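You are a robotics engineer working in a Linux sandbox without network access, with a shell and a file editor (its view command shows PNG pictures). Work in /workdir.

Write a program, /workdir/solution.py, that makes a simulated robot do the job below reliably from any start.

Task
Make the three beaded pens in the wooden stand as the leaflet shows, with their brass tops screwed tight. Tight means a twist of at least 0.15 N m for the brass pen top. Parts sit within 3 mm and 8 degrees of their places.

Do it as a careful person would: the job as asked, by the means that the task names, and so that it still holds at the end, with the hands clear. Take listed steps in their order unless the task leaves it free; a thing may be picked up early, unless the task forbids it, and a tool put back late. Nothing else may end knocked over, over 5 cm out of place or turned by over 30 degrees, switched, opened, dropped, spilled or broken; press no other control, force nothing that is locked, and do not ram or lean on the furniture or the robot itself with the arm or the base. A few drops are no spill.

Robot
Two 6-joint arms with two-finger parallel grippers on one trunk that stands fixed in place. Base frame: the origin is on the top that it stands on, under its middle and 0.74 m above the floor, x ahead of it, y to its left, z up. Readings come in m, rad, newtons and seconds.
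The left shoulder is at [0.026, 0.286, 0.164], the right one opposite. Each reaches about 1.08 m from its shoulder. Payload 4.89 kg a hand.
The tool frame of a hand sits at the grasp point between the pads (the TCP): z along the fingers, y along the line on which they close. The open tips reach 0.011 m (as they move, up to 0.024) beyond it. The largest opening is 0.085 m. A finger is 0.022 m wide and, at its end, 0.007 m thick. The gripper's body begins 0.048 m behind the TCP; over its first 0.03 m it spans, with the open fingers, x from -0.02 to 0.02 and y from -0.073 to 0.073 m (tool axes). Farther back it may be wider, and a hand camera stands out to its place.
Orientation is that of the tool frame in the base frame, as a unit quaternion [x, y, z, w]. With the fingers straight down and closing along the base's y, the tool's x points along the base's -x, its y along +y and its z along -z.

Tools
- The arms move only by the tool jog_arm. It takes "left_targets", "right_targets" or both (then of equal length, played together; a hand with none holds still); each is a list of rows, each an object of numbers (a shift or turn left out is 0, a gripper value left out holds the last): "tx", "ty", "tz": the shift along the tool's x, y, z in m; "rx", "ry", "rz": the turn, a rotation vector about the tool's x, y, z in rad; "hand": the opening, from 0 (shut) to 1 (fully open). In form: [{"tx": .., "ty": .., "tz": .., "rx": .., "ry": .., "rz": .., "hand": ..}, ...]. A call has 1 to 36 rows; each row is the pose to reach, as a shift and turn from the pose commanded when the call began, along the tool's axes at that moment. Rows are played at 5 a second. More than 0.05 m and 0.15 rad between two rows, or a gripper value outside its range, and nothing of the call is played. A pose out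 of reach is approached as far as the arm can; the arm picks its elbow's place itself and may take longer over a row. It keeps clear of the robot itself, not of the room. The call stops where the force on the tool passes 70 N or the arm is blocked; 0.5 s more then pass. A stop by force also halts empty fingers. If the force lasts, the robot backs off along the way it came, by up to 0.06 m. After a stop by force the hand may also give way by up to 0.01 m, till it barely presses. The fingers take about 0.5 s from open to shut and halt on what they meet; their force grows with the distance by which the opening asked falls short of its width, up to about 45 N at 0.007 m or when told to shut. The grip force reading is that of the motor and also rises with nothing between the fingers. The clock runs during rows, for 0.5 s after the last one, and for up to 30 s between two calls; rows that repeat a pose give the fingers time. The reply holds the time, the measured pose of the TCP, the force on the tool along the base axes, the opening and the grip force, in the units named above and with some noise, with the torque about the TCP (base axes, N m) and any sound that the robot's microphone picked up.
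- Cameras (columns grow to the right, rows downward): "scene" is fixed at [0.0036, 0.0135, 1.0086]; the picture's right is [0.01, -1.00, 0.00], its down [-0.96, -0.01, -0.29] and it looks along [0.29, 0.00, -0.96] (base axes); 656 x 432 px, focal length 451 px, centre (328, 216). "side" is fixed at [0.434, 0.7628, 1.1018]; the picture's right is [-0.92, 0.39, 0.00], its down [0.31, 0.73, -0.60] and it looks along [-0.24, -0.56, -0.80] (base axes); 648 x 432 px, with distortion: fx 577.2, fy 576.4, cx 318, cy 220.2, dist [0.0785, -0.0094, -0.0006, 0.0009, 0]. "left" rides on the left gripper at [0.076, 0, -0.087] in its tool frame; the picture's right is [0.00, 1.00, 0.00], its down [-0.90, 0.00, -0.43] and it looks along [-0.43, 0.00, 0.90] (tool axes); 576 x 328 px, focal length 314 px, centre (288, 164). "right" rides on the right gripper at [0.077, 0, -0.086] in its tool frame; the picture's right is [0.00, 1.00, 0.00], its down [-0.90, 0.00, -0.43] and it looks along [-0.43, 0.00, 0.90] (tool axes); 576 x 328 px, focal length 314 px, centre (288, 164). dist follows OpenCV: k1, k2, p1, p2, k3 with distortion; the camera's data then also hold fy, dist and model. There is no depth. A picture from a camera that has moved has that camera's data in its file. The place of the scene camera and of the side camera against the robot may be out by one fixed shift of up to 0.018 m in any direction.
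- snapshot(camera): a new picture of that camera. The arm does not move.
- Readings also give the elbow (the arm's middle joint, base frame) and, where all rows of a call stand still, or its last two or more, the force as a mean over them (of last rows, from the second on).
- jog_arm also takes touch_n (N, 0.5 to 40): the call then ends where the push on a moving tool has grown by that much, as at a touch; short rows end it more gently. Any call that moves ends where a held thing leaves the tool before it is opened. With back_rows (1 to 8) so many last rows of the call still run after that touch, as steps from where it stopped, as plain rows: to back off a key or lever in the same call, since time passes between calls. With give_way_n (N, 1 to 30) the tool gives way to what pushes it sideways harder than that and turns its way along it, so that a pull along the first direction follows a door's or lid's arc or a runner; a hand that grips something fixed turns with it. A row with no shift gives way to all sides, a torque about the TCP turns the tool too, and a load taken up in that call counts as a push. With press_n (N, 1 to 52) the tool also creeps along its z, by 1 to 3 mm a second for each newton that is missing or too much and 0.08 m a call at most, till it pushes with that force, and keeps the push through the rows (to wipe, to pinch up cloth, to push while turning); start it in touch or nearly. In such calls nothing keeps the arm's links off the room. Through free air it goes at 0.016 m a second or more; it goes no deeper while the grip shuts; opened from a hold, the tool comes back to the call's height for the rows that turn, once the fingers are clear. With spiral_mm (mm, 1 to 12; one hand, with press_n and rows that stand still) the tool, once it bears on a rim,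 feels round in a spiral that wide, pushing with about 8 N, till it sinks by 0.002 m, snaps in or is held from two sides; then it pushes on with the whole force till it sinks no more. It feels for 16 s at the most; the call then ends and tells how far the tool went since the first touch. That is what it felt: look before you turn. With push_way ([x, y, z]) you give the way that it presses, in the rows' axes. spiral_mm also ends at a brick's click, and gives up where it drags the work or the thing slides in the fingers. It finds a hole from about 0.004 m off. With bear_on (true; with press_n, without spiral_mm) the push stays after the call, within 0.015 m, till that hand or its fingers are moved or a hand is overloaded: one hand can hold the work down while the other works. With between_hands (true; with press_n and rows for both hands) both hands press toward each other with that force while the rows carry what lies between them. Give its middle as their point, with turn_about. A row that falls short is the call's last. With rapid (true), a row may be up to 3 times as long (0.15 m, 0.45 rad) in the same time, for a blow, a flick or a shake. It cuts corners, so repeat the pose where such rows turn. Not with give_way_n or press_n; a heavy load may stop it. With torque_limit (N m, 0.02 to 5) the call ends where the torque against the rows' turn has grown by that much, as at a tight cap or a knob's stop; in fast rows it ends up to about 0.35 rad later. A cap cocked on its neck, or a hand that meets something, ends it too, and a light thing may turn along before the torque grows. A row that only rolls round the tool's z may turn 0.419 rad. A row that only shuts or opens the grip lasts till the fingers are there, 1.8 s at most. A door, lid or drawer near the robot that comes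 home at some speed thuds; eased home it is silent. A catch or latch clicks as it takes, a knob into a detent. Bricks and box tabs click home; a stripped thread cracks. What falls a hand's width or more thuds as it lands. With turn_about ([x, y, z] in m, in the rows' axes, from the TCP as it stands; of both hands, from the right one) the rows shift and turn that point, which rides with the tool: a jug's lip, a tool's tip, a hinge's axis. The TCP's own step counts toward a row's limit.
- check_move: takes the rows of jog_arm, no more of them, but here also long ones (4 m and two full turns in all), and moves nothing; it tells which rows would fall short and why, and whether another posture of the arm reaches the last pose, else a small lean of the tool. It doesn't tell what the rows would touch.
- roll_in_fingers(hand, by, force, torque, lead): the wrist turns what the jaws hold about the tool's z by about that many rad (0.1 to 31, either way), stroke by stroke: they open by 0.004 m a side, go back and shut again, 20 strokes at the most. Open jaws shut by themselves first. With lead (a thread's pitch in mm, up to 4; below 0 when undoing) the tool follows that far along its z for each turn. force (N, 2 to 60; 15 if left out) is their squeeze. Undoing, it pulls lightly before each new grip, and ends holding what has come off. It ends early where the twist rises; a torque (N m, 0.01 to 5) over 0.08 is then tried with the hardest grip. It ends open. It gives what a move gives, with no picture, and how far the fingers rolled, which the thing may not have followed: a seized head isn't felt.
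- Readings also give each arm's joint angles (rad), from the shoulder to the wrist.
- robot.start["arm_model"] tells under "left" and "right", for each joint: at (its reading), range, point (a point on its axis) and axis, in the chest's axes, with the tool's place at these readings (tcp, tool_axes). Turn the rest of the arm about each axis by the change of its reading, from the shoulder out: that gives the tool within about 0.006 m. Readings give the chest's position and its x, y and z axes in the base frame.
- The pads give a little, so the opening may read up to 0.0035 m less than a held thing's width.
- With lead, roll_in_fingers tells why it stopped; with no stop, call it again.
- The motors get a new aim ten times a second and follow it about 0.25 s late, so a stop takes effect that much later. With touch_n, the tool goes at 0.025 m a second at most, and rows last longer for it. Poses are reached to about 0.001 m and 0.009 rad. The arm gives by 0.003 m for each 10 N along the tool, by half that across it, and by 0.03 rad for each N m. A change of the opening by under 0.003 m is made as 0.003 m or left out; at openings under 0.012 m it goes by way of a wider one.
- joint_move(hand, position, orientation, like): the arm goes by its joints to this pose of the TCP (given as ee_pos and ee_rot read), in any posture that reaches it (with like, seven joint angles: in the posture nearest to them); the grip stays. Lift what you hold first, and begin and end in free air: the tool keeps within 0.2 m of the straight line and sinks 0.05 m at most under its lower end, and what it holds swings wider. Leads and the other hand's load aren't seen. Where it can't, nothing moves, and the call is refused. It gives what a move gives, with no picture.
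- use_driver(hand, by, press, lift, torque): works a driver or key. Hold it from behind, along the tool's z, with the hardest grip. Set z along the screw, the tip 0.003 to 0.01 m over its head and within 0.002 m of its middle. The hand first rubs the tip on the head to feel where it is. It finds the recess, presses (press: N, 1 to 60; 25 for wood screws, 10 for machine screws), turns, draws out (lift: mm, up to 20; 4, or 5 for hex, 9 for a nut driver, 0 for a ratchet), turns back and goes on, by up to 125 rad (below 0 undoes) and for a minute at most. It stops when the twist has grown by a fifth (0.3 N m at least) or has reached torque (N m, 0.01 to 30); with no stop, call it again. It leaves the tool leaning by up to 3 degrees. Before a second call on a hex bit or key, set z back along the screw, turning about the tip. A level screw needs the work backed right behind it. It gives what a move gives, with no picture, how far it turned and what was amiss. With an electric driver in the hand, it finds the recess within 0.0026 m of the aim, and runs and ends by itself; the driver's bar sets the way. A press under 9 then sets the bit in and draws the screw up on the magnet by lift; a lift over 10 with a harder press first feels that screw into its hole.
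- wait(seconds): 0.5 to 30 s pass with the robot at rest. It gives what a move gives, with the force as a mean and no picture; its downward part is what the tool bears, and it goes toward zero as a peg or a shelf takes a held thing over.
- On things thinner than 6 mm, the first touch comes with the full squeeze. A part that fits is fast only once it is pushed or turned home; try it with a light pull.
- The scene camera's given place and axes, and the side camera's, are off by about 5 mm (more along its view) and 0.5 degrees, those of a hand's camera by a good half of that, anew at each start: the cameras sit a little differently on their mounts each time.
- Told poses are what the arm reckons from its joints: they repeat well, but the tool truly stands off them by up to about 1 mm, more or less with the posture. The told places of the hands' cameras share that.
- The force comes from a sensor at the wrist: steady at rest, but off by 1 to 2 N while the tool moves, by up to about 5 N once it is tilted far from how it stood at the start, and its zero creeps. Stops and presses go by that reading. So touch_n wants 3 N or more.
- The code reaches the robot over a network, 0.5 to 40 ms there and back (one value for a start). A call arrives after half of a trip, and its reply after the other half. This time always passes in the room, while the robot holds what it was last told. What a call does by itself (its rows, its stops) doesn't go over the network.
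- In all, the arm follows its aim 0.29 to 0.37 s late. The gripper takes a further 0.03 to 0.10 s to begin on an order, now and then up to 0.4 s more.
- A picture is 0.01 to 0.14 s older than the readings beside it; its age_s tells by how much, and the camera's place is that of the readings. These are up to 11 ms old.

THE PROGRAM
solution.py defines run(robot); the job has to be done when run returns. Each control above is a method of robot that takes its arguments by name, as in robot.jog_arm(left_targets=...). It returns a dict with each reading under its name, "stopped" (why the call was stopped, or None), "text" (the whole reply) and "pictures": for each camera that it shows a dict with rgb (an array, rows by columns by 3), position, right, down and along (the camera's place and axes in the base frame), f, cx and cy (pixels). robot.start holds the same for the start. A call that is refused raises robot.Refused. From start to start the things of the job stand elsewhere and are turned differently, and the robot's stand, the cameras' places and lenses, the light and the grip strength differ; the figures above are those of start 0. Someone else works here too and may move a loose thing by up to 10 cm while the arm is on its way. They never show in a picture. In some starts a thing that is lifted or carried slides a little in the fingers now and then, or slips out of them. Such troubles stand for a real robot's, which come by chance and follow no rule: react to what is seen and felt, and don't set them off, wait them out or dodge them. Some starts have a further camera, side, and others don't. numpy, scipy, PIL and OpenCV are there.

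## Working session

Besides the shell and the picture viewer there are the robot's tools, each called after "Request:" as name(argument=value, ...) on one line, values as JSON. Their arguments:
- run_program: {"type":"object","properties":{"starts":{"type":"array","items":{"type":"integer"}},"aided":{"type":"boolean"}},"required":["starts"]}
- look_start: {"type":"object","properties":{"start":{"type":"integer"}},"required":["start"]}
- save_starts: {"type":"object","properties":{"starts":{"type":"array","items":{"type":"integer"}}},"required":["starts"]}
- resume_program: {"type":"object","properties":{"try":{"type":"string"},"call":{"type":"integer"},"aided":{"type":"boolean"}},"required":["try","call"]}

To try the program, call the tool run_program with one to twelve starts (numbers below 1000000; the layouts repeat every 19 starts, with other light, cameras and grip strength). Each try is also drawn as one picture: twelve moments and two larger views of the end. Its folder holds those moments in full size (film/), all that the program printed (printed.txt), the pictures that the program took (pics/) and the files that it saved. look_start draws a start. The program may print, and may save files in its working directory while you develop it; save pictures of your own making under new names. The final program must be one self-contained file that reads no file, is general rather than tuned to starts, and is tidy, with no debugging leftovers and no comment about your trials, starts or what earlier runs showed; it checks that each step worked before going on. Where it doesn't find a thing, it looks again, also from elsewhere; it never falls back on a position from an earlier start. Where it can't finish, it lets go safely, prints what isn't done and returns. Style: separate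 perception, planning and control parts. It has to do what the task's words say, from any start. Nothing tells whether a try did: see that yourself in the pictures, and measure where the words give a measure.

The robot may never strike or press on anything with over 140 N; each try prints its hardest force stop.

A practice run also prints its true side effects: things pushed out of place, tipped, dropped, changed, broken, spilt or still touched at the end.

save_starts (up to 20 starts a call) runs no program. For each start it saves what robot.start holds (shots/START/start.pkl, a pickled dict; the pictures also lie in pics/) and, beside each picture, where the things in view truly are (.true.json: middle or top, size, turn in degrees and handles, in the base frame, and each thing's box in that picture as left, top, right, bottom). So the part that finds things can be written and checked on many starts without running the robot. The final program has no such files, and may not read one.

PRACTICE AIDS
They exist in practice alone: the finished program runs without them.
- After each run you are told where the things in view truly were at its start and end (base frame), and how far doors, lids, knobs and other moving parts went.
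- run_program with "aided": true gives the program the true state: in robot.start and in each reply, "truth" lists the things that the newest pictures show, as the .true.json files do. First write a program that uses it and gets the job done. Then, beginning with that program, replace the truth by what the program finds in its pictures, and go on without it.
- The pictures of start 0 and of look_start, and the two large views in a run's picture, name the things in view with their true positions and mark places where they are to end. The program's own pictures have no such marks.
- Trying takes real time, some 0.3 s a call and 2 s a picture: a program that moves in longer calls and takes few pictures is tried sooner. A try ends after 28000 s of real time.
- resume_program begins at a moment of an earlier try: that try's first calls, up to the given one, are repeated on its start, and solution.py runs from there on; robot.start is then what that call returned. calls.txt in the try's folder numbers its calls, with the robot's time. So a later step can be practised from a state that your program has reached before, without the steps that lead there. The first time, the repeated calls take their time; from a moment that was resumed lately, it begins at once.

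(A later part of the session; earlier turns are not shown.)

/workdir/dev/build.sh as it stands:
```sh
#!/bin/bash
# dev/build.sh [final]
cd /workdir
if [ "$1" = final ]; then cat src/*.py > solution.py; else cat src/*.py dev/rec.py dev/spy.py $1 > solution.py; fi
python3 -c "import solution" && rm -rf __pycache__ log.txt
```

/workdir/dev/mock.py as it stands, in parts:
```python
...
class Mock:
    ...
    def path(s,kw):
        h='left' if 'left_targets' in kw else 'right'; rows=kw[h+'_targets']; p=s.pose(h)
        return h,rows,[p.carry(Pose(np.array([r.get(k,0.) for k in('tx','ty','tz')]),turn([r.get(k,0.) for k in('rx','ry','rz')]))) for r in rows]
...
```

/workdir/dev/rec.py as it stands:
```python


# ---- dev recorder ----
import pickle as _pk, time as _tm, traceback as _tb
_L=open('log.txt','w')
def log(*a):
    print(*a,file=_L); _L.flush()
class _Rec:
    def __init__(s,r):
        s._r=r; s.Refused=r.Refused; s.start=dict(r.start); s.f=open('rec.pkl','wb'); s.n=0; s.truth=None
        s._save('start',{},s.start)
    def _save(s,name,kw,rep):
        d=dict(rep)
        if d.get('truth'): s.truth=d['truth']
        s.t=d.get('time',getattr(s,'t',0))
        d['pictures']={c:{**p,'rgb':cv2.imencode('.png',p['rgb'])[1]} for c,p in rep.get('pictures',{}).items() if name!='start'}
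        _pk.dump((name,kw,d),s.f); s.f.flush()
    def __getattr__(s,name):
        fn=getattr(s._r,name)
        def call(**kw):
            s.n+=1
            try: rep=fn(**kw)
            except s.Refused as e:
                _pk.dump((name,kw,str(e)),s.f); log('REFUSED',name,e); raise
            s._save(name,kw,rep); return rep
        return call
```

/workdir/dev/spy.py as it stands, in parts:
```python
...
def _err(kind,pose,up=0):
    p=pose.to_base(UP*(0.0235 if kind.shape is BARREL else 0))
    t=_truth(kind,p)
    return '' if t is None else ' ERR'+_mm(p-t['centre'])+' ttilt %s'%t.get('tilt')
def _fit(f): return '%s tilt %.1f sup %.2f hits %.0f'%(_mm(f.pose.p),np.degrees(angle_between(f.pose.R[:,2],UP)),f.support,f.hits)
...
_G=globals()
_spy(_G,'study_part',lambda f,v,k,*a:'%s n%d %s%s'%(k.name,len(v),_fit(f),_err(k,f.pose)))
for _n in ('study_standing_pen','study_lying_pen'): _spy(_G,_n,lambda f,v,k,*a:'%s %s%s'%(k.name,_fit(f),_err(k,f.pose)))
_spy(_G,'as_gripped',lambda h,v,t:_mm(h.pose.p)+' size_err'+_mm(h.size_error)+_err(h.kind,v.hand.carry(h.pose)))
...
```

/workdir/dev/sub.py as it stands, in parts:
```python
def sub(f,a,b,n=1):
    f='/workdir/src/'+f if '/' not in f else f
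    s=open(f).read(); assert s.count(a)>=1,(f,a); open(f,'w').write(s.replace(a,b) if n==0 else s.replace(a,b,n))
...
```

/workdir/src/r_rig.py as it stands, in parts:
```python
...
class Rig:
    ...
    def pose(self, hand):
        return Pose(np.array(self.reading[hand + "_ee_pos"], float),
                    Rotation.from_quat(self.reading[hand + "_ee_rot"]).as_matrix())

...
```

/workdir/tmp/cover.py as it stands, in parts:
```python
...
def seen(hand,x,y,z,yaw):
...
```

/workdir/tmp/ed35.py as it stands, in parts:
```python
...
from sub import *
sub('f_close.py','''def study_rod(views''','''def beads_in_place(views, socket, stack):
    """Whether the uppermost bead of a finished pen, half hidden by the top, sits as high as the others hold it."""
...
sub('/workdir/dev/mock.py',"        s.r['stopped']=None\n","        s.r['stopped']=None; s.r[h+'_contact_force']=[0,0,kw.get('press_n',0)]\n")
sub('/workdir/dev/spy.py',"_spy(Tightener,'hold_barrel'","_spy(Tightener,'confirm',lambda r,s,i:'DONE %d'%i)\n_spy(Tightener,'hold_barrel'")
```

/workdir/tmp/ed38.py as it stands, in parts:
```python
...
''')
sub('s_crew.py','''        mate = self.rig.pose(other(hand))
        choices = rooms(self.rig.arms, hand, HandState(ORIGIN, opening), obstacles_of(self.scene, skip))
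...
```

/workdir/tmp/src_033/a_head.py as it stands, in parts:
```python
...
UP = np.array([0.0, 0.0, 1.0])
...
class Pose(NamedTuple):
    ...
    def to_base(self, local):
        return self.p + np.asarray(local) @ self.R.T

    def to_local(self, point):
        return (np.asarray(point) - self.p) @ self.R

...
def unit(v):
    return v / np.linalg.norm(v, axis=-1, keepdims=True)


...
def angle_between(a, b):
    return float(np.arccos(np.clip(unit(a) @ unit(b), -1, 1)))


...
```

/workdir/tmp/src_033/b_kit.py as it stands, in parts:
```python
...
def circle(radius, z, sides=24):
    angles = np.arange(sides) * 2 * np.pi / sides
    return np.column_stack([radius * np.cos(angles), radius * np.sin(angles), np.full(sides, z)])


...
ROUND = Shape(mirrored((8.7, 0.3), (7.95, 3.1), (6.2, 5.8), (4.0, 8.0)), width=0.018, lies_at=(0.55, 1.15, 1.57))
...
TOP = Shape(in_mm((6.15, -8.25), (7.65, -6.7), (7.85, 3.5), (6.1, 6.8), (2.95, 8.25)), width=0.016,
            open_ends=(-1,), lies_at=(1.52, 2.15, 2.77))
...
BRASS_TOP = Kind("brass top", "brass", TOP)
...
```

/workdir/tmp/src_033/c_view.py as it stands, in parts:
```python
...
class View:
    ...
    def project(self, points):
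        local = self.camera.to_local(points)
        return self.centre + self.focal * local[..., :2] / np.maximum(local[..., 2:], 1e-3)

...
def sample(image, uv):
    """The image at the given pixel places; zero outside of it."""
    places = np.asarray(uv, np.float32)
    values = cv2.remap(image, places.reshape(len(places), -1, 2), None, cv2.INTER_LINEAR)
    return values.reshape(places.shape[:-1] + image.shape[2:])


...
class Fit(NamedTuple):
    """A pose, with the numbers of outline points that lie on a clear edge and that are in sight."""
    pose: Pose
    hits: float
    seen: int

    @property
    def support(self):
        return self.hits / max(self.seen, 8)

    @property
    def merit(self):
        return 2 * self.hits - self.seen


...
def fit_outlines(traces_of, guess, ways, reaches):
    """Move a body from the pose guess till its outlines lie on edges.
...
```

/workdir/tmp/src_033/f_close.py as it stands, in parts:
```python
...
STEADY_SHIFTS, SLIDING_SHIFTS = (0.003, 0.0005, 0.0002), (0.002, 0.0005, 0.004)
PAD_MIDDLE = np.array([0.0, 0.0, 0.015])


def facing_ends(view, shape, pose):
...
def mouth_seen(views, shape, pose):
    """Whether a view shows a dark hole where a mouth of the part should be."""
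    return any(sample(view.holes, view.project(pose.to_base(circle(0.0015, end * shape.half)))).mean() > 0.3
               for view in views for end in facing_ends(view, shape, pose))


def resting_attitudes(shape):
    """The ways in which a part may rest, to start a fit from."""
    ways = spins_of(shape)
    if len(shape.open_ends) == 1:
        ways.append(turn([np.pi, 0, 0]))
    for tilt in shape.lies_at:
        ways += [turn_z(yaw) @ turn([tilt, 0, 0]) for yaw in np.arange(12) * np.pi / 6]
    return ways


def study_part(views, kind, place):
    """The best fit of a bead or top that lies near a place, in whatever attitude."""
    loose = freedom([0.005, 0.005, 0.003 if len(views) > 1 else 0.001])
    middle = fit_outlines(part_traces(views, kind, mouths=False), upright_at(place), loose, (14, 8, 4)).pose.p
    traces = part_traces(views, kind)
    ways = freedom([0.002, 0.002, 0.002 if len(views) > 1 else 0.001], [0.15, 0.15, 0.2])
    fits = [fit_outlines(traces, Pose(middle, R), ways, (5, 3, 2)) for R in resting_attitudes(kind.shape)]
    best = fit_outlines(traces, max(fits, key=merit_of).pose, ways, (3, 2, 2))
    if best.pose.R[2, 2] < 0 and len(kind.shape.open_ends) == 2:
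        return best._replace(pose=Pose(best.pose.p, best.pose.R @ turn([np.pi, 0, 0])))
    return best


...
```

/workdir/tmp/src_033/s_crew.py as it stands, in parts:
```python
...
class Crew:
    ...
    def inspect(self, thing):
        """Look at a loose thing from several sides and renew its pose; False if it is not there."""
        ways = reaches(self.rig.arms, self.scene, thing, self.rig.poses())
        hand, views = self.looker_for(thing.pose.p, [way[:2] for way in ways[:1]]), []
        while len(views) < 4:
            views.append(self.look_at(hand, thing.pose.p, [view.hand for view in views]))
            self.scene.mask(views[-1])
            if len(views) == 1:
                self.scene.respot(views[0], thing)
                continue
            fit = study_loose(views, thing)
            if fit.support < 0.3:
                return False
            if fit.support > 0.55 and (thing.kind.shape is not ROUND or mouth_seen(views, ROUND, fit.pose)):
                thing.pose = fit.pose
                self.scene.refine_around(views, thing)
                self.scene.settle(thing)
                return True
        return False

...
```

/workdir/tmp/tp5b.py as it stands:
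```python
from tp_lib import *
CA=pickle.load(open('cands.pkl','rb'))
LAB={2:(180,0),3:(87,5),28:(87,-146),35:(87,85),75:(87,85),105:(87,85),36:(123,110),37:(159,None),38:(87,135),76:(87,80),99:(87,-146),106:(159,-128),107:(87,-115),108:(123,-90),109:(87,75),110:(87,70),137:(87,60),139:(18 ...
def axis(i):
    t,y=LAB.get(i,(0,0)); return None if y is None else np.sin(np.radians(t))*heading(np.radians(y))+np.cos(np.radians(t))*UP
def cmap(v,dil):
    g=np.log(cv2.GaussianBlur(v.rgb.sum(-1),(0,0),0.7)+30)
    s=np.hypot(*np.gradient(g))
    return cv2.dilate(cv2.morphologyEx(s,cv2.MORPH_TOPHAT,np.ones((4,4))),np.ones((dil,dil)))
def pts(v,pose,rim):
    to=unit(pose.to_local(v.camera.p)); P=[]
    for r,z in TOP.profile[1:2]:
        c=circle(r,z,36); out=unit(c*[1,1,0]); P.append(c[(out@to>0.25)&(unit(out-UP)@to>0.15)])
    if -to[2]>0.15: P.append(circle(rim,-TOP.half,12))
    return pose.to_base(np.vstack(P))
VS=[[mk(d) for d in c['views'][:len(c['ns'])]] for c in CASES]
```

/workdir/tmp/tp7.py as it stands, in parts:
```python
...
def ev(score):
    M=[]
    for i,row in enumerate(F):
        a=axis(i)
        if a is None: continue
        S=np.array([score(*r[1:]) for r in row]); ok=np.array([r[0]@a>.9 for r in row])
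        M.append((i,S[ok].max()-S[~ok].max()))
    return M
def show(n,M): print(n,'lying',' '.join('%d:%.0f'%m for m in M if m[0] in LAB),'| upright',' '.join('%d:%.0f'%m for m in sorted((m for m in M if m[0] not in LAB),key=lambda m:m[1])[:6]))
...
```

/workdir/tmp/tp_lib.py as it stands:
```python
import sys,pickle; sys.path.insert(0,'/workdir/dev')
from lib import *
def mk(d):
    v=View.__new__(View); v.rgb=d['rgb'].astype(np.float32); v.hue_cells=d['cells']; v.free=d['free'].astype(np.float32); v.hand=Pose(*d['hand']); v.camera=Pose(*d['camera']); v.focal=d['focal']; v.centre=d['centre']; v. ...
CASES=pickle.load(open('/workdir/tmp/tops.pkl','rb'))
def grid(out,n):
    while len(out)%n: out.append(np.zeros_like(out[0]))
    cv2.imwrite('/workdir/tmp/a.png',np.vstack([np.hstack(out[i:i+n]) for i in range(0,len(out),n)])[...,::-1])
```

```bash
cd /workdir/tmp; cat > tp8.py <<'E'
from tp5b import *
def crease(view,pose,span,n=36):
    rim = circle(*TOP.profile[1], n)
    outward, sight = unit(rim * [1, 1, 0]), unit(pose.to_local(view.camera.p))
    facing = (outward @ sight > 0.3) & (unit(outward - UP) @ sight > 0.3)
    if not facing.any(): return np.zeros(0)
    strips = rim[:, None] + np.linspace(-span, span, 9)[:, None] * (0.4 * outward + UP)[:, None]
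    shade = np.log(sample(view.rgb, view.project(pose.to_base(strips))).sum(-1) + 30)
    shade=ndimage.gaussian_filter(shade,(.7,.6),mode=('wrap','nearest'))
    steps = shade[facing, 2:] - shade[facing, :-2]
    return np.abs(steps[:, 2:-2] - (steps[:, :-4] + steps[:, 4:]) / 2).max(1)
import tp7
for span in (.0016,.002,.0025):
    tp7.F=[[(p[1][:,2],2*h-s,0,np.concatenate([crease(v,Pose(*p),span) for v in VS[i]]),0,0) for p,h,s in CA[i]] for i in range(len(CASES))]
    R=[]
    for thr,w,b in itertools.product((.02,.03,.04,.06,.1),(1,1.5,2,3),(.5,.6,.7,.8,.9)):
        M=tp7.ev(lambda m,o,a,h,z:m+2*w*(np.minimum(a/thr,1)-b).sum())
        R.append((sum(np.exp(-m/5)*(3 if i in LAB else 1) for i,m in M),(span,thr,w,b),M))
    for r in sorted(R,key=lambda r:r[0])[:2]: tp7.show('%.1f %s'%r[:2],r[2])
E
python3 tp8.py
```

```text
2.9 (0.0016, 0.06, 2, 0.7) lying 2:52 3:25 28:39 35:23 36:50 38:13 75:33 76:26 99:31 105:21 106:47 107:33 108:34 109:12 110:19 137:13 139:40 140:19 | upright 42:3 145:6 16:9 147:9 84:11 144:11
3.3 (0.0016, 0.06, 1.5, 0.7) lying 2:49 3:24 28:37 35:21 36:47 38:10 75:27 76:20 99:28 105:15 106:42 107:28 108:29 109:7 110:13 137:11 139:38 140:16 | upright 42:7 145:8 147:11 16:11 144:13 84:13
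5.2 (0.002, 0.06, 2, 0.8) lying 2:47 3:24 28:28 35:20 36:47 38:10 75:25 76:24 99:29 105:14 106:41 107:24 108:20 109:5 110:14 137:10 139:38 140:6 | upright 42:5 145:5 144:7 147:9 16:10 84:13
5.3 (0.002, 0.1, 1.5, 0.6) lying 2:53 3:25 28:25 35:24 36:48 38:17 75:33 76:29 99:32 105:22 106:45 107:32 108:26 109:10 110:12 137:11 139:45 140:7 | upright 42:1 144:2 145:3 84:7 83:9 147:10
6.9 (0.0025, 0.06, 3, 0.9) lying 2:43 3:26 28:16 35:16 36:43 38:6 75:20 76:20 99:26 105:9 106:40 107:26 108:15 109:2 110:12 137:11 139:38 140:5 | upright 145:7 42:9 16:11 144:12 147:12 98:15
7.6 (0.0025, 0.1, 1.5, 0.7) lying 2:50 3:31 28:16 35:21 36:46 38:6 75:26 76:27 99:29 105:15 106:45 107:29 108:20 109:3 110:6 137:15 139:44 140:8 | upright 42:1 144:3 145:4 84:8 147:9 16:10
```

```bash
cd /workdir; grep -n "study_part\|mouth_seen\|study_loose\|Fit(" src/*.py | grep -v "def "; python3 - <<'E'
import sys; sys.path.insert(0,'dev')
from sub import *
sub('c_view.py','''    """A pose, with the numbers of outline points that lie on a clear edge and that are in sight."""
    pose: Pose
    hits: float
    seen: int
''','''    """A pose, the numbers of outline points on a clear edge and in sight, and whether the attitude is sure."""
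    pose: Pose
    hits: float
    seen: int
    sure: bool = True
''')
sub('f_close.py','''def resting_attitudes(shape):''','''def crease_merit(view, pose):
    """How well the sharp edge round the foot of a top shows where a pose has it; the dome is smooth."""
    rim = circle(*TOP.profile[1], 36)
    outward, sight = unit(rim * [1, 1, 0]), unit(pose.to_local(view.camera.p))
    facing = (outward @ sight > 0.3) & (unit(outward - UP) @ sight > 0.3)
    strips = rim[:, None] + np.linspace(-0.0016, 0.0016, 9)[:, None] * (0.4 * outward + UP)[:, None]
    shades = np.log(sample(view.rgb, view.project(pose.to_base(strips))).sum(-1) + 30)
    shades = ndimage.gaussian_filter(shades, (0.7, 0.6), mode=("wrap", "nearest"))[facing]
    steps = shades[:, 2:] - shades[:, :-2]
    sharpness = np.abs(steps[:, 2:-2] - (steps[:, :-4] + steps[:, 4:]) / 2).max(1)
    return 3.6 * float(np.sum(np.minimum(sharpness / 0.06, 1) - 0.7))


def likeliest_top(views, fits):
    """The best of some fits of a top. It is sure if it clearly leads those that point elsewhere, or all sides are seen."""
    merits = np.array([fit.merit + sum(crease_merit(view, fit.pose) for view in views) for fit in fits])
    best = fits[merits.argmax()]
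    rivals = merits[[angle_between(fit.pose.R[:, 2], best.pose.R[:, 2]) > 0.45 for fit in fits]]
    return best._replace(sure=len(views) == MOST_VIEWS or (rivals < merits.max() - 10).all())


def resting_attitudes(shape):''')
sub('f_close.py','''    best = fit_outlines(traces, max(fits, key=merit_of).pose, ways, (3, 2, 2))
''','''    rough = likeliest_top(views, fits) if kind.shape is TOP else max(fits, key=merit_of)
    best = fit_outlines(traces, rough.pose, ways, (3, 2, 2))
    best = best._replace(sure=mouth_seen(views, ROUND, best.pose) if kind.shape is ROUND else rough.sure)
''')
sub('f_close.py','''PAD_MIDDLE = np.array([0.0, 0.0, 0.015])
''','''PAD_MIDDLE = np.array([0.0, 0.0, 0.015])
MOST_VIEWS = 4
''')
sub('f_close.py','''    """The best of some fits of a top. It is sure if it clearly leads those that point elsewhere, or all sides are seen."""''','''    """The best of some fits of a top; sure if it clearly leads those that point elsewhere, or all sides are seen."""''')
sub('s_crew.py','''fit.support > 0.55 and (thing.kind.shape is not ROUND or mouth_seen(views, ROUND, fit.pose)):''','''fit.support > 0.55 and fit.sure:''')
sub('s_crew.py','while len(views) < 4:','while len(views) < MOST_VIEWS:',0)
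sub('dev/spy.py',"""'%s n%d %s%s'%(k.name,len(v),_fit(f),_err(k,f.pose)))
for""","""'%s n%d %s%s%s'%(k.name,len(v),_fit(f),'' if f.sure else ' UNSURE',_err(k,f.pose)))
for""")
E
cd tmp; cat > tp9.py <<'E'
from tp5b import *
bad=0; uns=[]
for i,c in enumerate(CASES):
    f=study_part(VS[i],BRASS_TOP,c['place']); a=axis(i)
    e=np.degrees(angle_between(f.pose.R[:,2],a)) if a is not None else 0
    if i in LAB or e>16 or not f.sure or f.support<=.55:
        g=study_part([mk(d) for d in c['views']],BRASS_TOP,c['place'])
        print(i,'lab',LAB.get(i),'err %.0f sup %.2f'%(e,f.support),f.sure,'tilt %.0f'%np.degrees(angle_between(f.pose.R[:,2],UP)),'| 3 views: err %.0f sup %.2f'%(np.degrees(angle_between(g.pose.R[:,2],a)) if a is not None else 0,g.support),g.sure)
E
OMP_NUM_THREADS=1 python3 tp9.py
```

```text
src/c_view.py:183:class Fit(NamedTuple):
src/c_view.py:236:    return Fit(moved(x), float(hits.sum()), int(seen.sum()))
src/f_close.py:103:    return Fit(pose, float(colour.sum()), len(colour))
src/f_close.py:141:        return study_part(views, thing.kind, thing.pose.p)
src/g_scene.py:174:                fit = study_part(views, near.kind, near.pose.p)
src/s_crew.py:134:            fit = study_loose(views, thing)
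src/s_crew.py:137:            if fit.support > 0.55 and (thing.kind.shape is not ROUND or mouth_seen(views, ROUND, fit.pose)):
2 lab (180, 0) err 1 sup 0.84 True tilt 179 | 3 views: err 1 sup 0.77 True
3 lab (87, 5) err 3 sup 0.75 True tilt 87 | 3 views: err 3 sup 0.71 True
16 lab None err 14 sup 0.83 False tilt 14 | 3 views: err 14 sup 0.81 True
28 lab (87, -146) err 6 sup 0.76 True tilt 91 | 3 views: err 7 sup 0.73 True
35 lab (87, 85) err 4 sup 0.68 True tilt 87 | 3 views: err 3 sup 0.68 True
36 lab (123, 110) err 23 sup 0.75 True tilt 124 | 3 views: err 23 sup 0.73 True
37 lab (159, None) err 0 sup 0.83 True tilt 160 | 3 views: err 0 sup 0.85 True
38 lab (87, 135) err 14 sup 0.68 True tilt 87 | 3 views: err 13 sup 0.67 True
42 lab None err 2 sup 0.73 False tilt 2 | 3 views: err 1 sup 0.82 True
75 lab (87, 85) err 15 sup 0.67 True tilt 101 | 3 views: err 15 sup 0.66 True
76 lab (87, 80) err 5 sup 0.70 True tilt 84 | 3 views: err 4 sup 0.71 True
99 lab (87, -146) err 7 sup 0.75 True tilt 92 | 3 views: err 8 sup 0.73 True
105 lab (87, 85) err 4 sup 0.63 True tilt 86 | 3 views: err 4 sup 0.62 True
106 lab (159, -128) err 1 sup 0.79 True tilt 160 | 3 views: err 2 sup 0.76 True
107 lab (87, -115) err 22 sup 0.72 True tilt 68 | 3 views: err 94 sup 0.63 False
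108 lab (123, -90) err 4 sup 0.70 True tilt 119 | 3 views: err 2 sup 0.71 True
109 lab (87, 75) err 6 sup 0.62 True tilt 82 | 3 views: err 7 sup 0.68 True
110 lab (87, 70) err 16 sup 0.69 True tilt 103 | 3 views: err 19 sup 0.62 True
137 lab (87, 60) err 4 sup 0.70 True tilt 88 | 3 views: err 5 sup 0.64 True
139 lab (180, 0) err 1 sup 0.82 True tilt 179 | 3 views: err 1 sup 0.77 True
140 lab (87, -55) err 6 sup 0.69 True tilt 82 | 3 views: err 5 sup 0.72 True
145 lab None err 4 sup 0.66 False tilt 4 | 3 views: err 6 sup 0.70 True
147 lab None err 11 sup 0.79 False tilt 11 | 3 views: err 13 sup 0.82 True
```

```bash
cd /workdir; cat src/g_scene.py
```

```text
# =============================================================================
# Perception: what is known of the table
# =============================================================================

@dataclass(eq=False)
class Thing:
    kind: Kind
    pose: Pose

    @property
    def tilt(self):
        return angle_between(self.pose.R[:, 2], UP)

    @property
    def upright(self):
        return self.tilt < 0.42


@dataclass(eq=False)
class Load(Thing):
    """A thing in a hand, posed in the tool frame, and the error in placing it by its size in the picture."""
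    size_error: np.ndarray = field(default_factory=lambda: np.zeros(3))

    def body(self, hand):
        """Points round the thing in the base frame, with the hand at a pose."""
        return hand.carry(self.pose).to_base(1.05 * self.kind.shape.points)


@dataclass(eq=False)
class Board:
    pose: Pose
    pegs: np.ndarray
    holders: np.ndarray


class Scene:
    """Where things were last seen.

    loose lists the parts that seem to lie about, the likelier first; stacks lists, for each
    socket, the kinds of its pen and of what is on that.
    """

    def __init__(self):
        self.leaflet = self.stand = None
        self.boards, self.loose = [], []
        self.stacks = [[] for _ in RECIPE]

    def socket(self, index):
        return self.stand.to_base(SOCKETS[index])

    def above(self, index, height):
        """The place at a height over the table, straight above a socket."""
        return self.socket(index) * [1, 1, 0] + height * UP

    def wanted(self):
        """The kinds of the parts that are not in the stand yet, one entry a part."""
        return [kind for parts, stack in zip(RECIPE, self.stacks) for kind in parts[len(stack):]]

    def on_table(self, place):
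        return place[0] > self.leaflet.p[0] + WALL_BEHIND_LEAFLET - TABLE_SIZE[0]

    def off_peg(self, place):
        """How far a place is from the axis of the nearest peg."""
        pegs = np.vstack([board.pose.to_base(board.pegs) for board in self.boards])
        return np.linalg.norm((pegs - place)[:, :2], axis=1).min()

    def on_peg(self, place):
        return self.off_peg(place) < 0.008

    def seems_stuck(self, thing):
        """Whether a part sits up on a peg, but not as it would with the pin loose in its hole."""
        shape, place = thing.kind.shape, thing.pose.p
        if shape is BARREL or not self.on_peg(place) or place[2] < COLLAR_HEIGHT + shape.half - 0.002:
            return False
        return self.off_peg(thing.pose.to_base(-shape.half * UP)) > PEG_PLAY or not thing.upright

    def board_near(self, place):
        return min(self.boards, key=lambda board: length(board.pose.p - place))

    def floor(self, points):
        """The height of the table or board under points."""
        height = np.zeros(np.shape(points)[:-1])
        for board in self.boards:
            over = (np.abs(board.pose.to_local(points)[..., :2]) < BOARD_HALF[:2] + 0.001).all(-1)
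            height = np.where(over, 2 * BOARD_HALF[2], height)
        return height

    def brasswork(self):
        """The stand's rings and plate, each with a margin."""
        rings = [socket + circle(RING_RADIUS + 0.002, 0, 12) for socket in SOCKETS]
        return [self.stand.to_base(body) for body in (*rings, PLATE + corners(PLATE_HALF + 0.002))]

    def mask(self, view):
        """Hide from a view what could be taken for a loose part."""
        view.hide(leaflet_body(self.leaflet))
        if self.stand is None:
            return
        view.hide(self.stand.to_base(corners(STAND_HALF + 0.001) + STAND_HALF[2] * UP))
        for index, stack in enumerate(self.stacks):
            if stack:
                view.hide(self.socket(index) + np.vstack([circle(0.008, 0, 8), circle(0.016, 0.12, 8)]))

    def spot(self, views, kind):
        """Likely poses of a loose part of a kind in masked views, as (score, pose)."""
        if kind.shape is not BARREL:
            return spot_parts(views, kind, self.floor(GRID))
        standing = in_holders(spot_standing_pens(views, kind), self.boards[0].pose)
        return likeliest_first(standing + [(0.5 * score, pose) for score, pose in spot_lying_pens(views, kind)])

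    def respot(self, view, thing):
        """Correct the supposed place of a bead or top from a masked close view."""
        if thing.kind.shape is not BARREL:
            near = (pose for _, pose in self.spot([view], thing.kind) if length(pose.p - thing.pose.p) < 0.015)
            thing.pose = next(near, thing.pose)

    def take_in(self, views):
        """Renew everything from views over the whole table."""
        self.leaflet = self.leaflet or find_leaflet(views)
        if self.leaflet is None:
            raise Trouble("the leaflet was not found")
        for view in views:
            view.hide(leaflet_body(self.leaflet))
        self.stand = find_stand(views, self.stand) or self.stand
        if self.stand is None:
            raise Trouble("the stand was not found")
        for view in views:
            self.mask(view)
        self._take_in_boards(views)
        wanted = self.wanted()
        self.loose = []
        for kind in dict.fromkeys(wanted):
            leads = [(score, pose) for score, pose in self.spot(views, kind) if self.on_table(pose.p)]
            least = 0.6 * min((score for score, _ in leads[:wanted.count(kind)]), default=0)
            self.loose += [Thing(kind, pose) for score, pose in leads if score > least]

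    def _take_in_boards(self, views):
        found = find_boards(views)
        if self.boards:
            for pose in found:
                board = self.board_near(pose.p)
                if length(board.pose.p - pose.p) < 0.15:
                    board.pose = nearer_way(pose, board.pose)
            return
        if len(found) < 2:
            raise Trouble("the boards were not found")
        pens = [lead for kind, *_ in RECIPE for lead in spot_standing_pens(views, kind)]
        pen_board = max((way for pose in found for way in either_way(pose)),
                        key=lambda way: sum(score for score, _ in in_holders(pens, way)))
        bead_board = max(found, key=lambda pose: length(pose.p - pen_board.p))
        self.boards = [Board(pen_board, TOP_PEGS, PEN_HOLDERS), Board(bead_board, BEAD_PEGS, np.empty((0, 3)))]

    def confirm_stand(self, views):
        """Renew the stand's pose from close views."""
        fit = fit_stand(views, self.stand)
        if fit.support < 0.3:
            raise Trouble("the stand is no longer where it was")
        self.stand = fit.pose

    def forget(self, doubted):
        self.loose = [thing for thing in self.loose if not doubted(thing)]

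    def refine_around(self, views, thing):
        """Renew the boards and parts next to a thing from close views of it."""
        only_one = self.wanted().count(thing.kind) == 1
        self.forget(lambda lead: lead is not thing and (only_one and lead.kind == thing.kind
                                                        or length((lead.pose.p - thing.pose.p)[:2]) < 0.013))
        for board in self.boards:
            if length(board.pose.p - thing.pose.p) < 0.17:
                fit = fit_board(views, board.pose)
                if fit.support > 0.5 and fit.hits > 40:
                    board.pose = fit.pose
        for near in self.loose:
            if near is not thing and near.kind.shape is not BARREL and length(near.pose.p - thing.pose.p) < 0.05:
                fit = study_part(views, near.kind, near.pose.p)
                if fit.support > 0.6 and fit.hits > 25:
                    near.pose = fit.pose

    def settle(self, thing):
        """Set a thing on the surface that must bear it, which is surer than its seen height."""
        if thing.kind.shape is not BARREL:
            self._settle_part(thing)
        elif not thing.upright:
            ends = thing.pose.to_base(np.outer(PEN_PAINT, UP))
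            lowest = self.floor(ends) + BARREL.radius
            ends[:, 2] = np.where(ends[:, 2] < lowest + 0.004, lowest, ends[:, 2])
            axis = unit(ends[1] - ends[0])
            thing.pose = Pose(ends[0] - PEN_PAINT[0] * axis, leaning(axis))

    def _settle_part(self, thing):
        shape, (p, R) = thing.kind.shape, thing.pose
        if thing.tilt < 0.06:
            R = turn_z(bearing(R[:, 0]))
        grounds = [COLLAR_HEIGHT if self.on_peg(p) else float(self.floor(p))]
        if thing.tilt >= 0.06:
            grounds += [0.0, float(self.floor(p))]
        sink = min((p[2] - shape.reach(R, -UP) - ground for ground in grounds), key=lambda gap: abs(gap - 0.0007))
        thing.pose = Pose(p - sink * UP * (abs(sink) < 0.004), R)
```

```bash
cd /workdir; export OMP_NUM_THREADS=1; (python3 dev/mock.py 3 6 & python3 dev/mock.py -s 9; wait) 2>&1 | cut -c1-300; awk 'length>120{print FILENAME": "FNR}' src/*.py; dev/build.sh; rm -rf tmp/src_034; cp -r src tmp/src_034
```

```text
3 calls 644 pics 140 t 842 no 10 cpu 75 D+ D+ D+ sd91 sd10 s5.5 s5.8 D++ s5.2
9 calls 830 pics 160 t 1136 no 8 cpu 123 D+ D+ P P D+ P P s5.8 s5.8 s4.7
6 calls 607 pics 134 t 789 no 0 cpu 82 P sd5 D+ s5.8 s5.8 s5.8
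```

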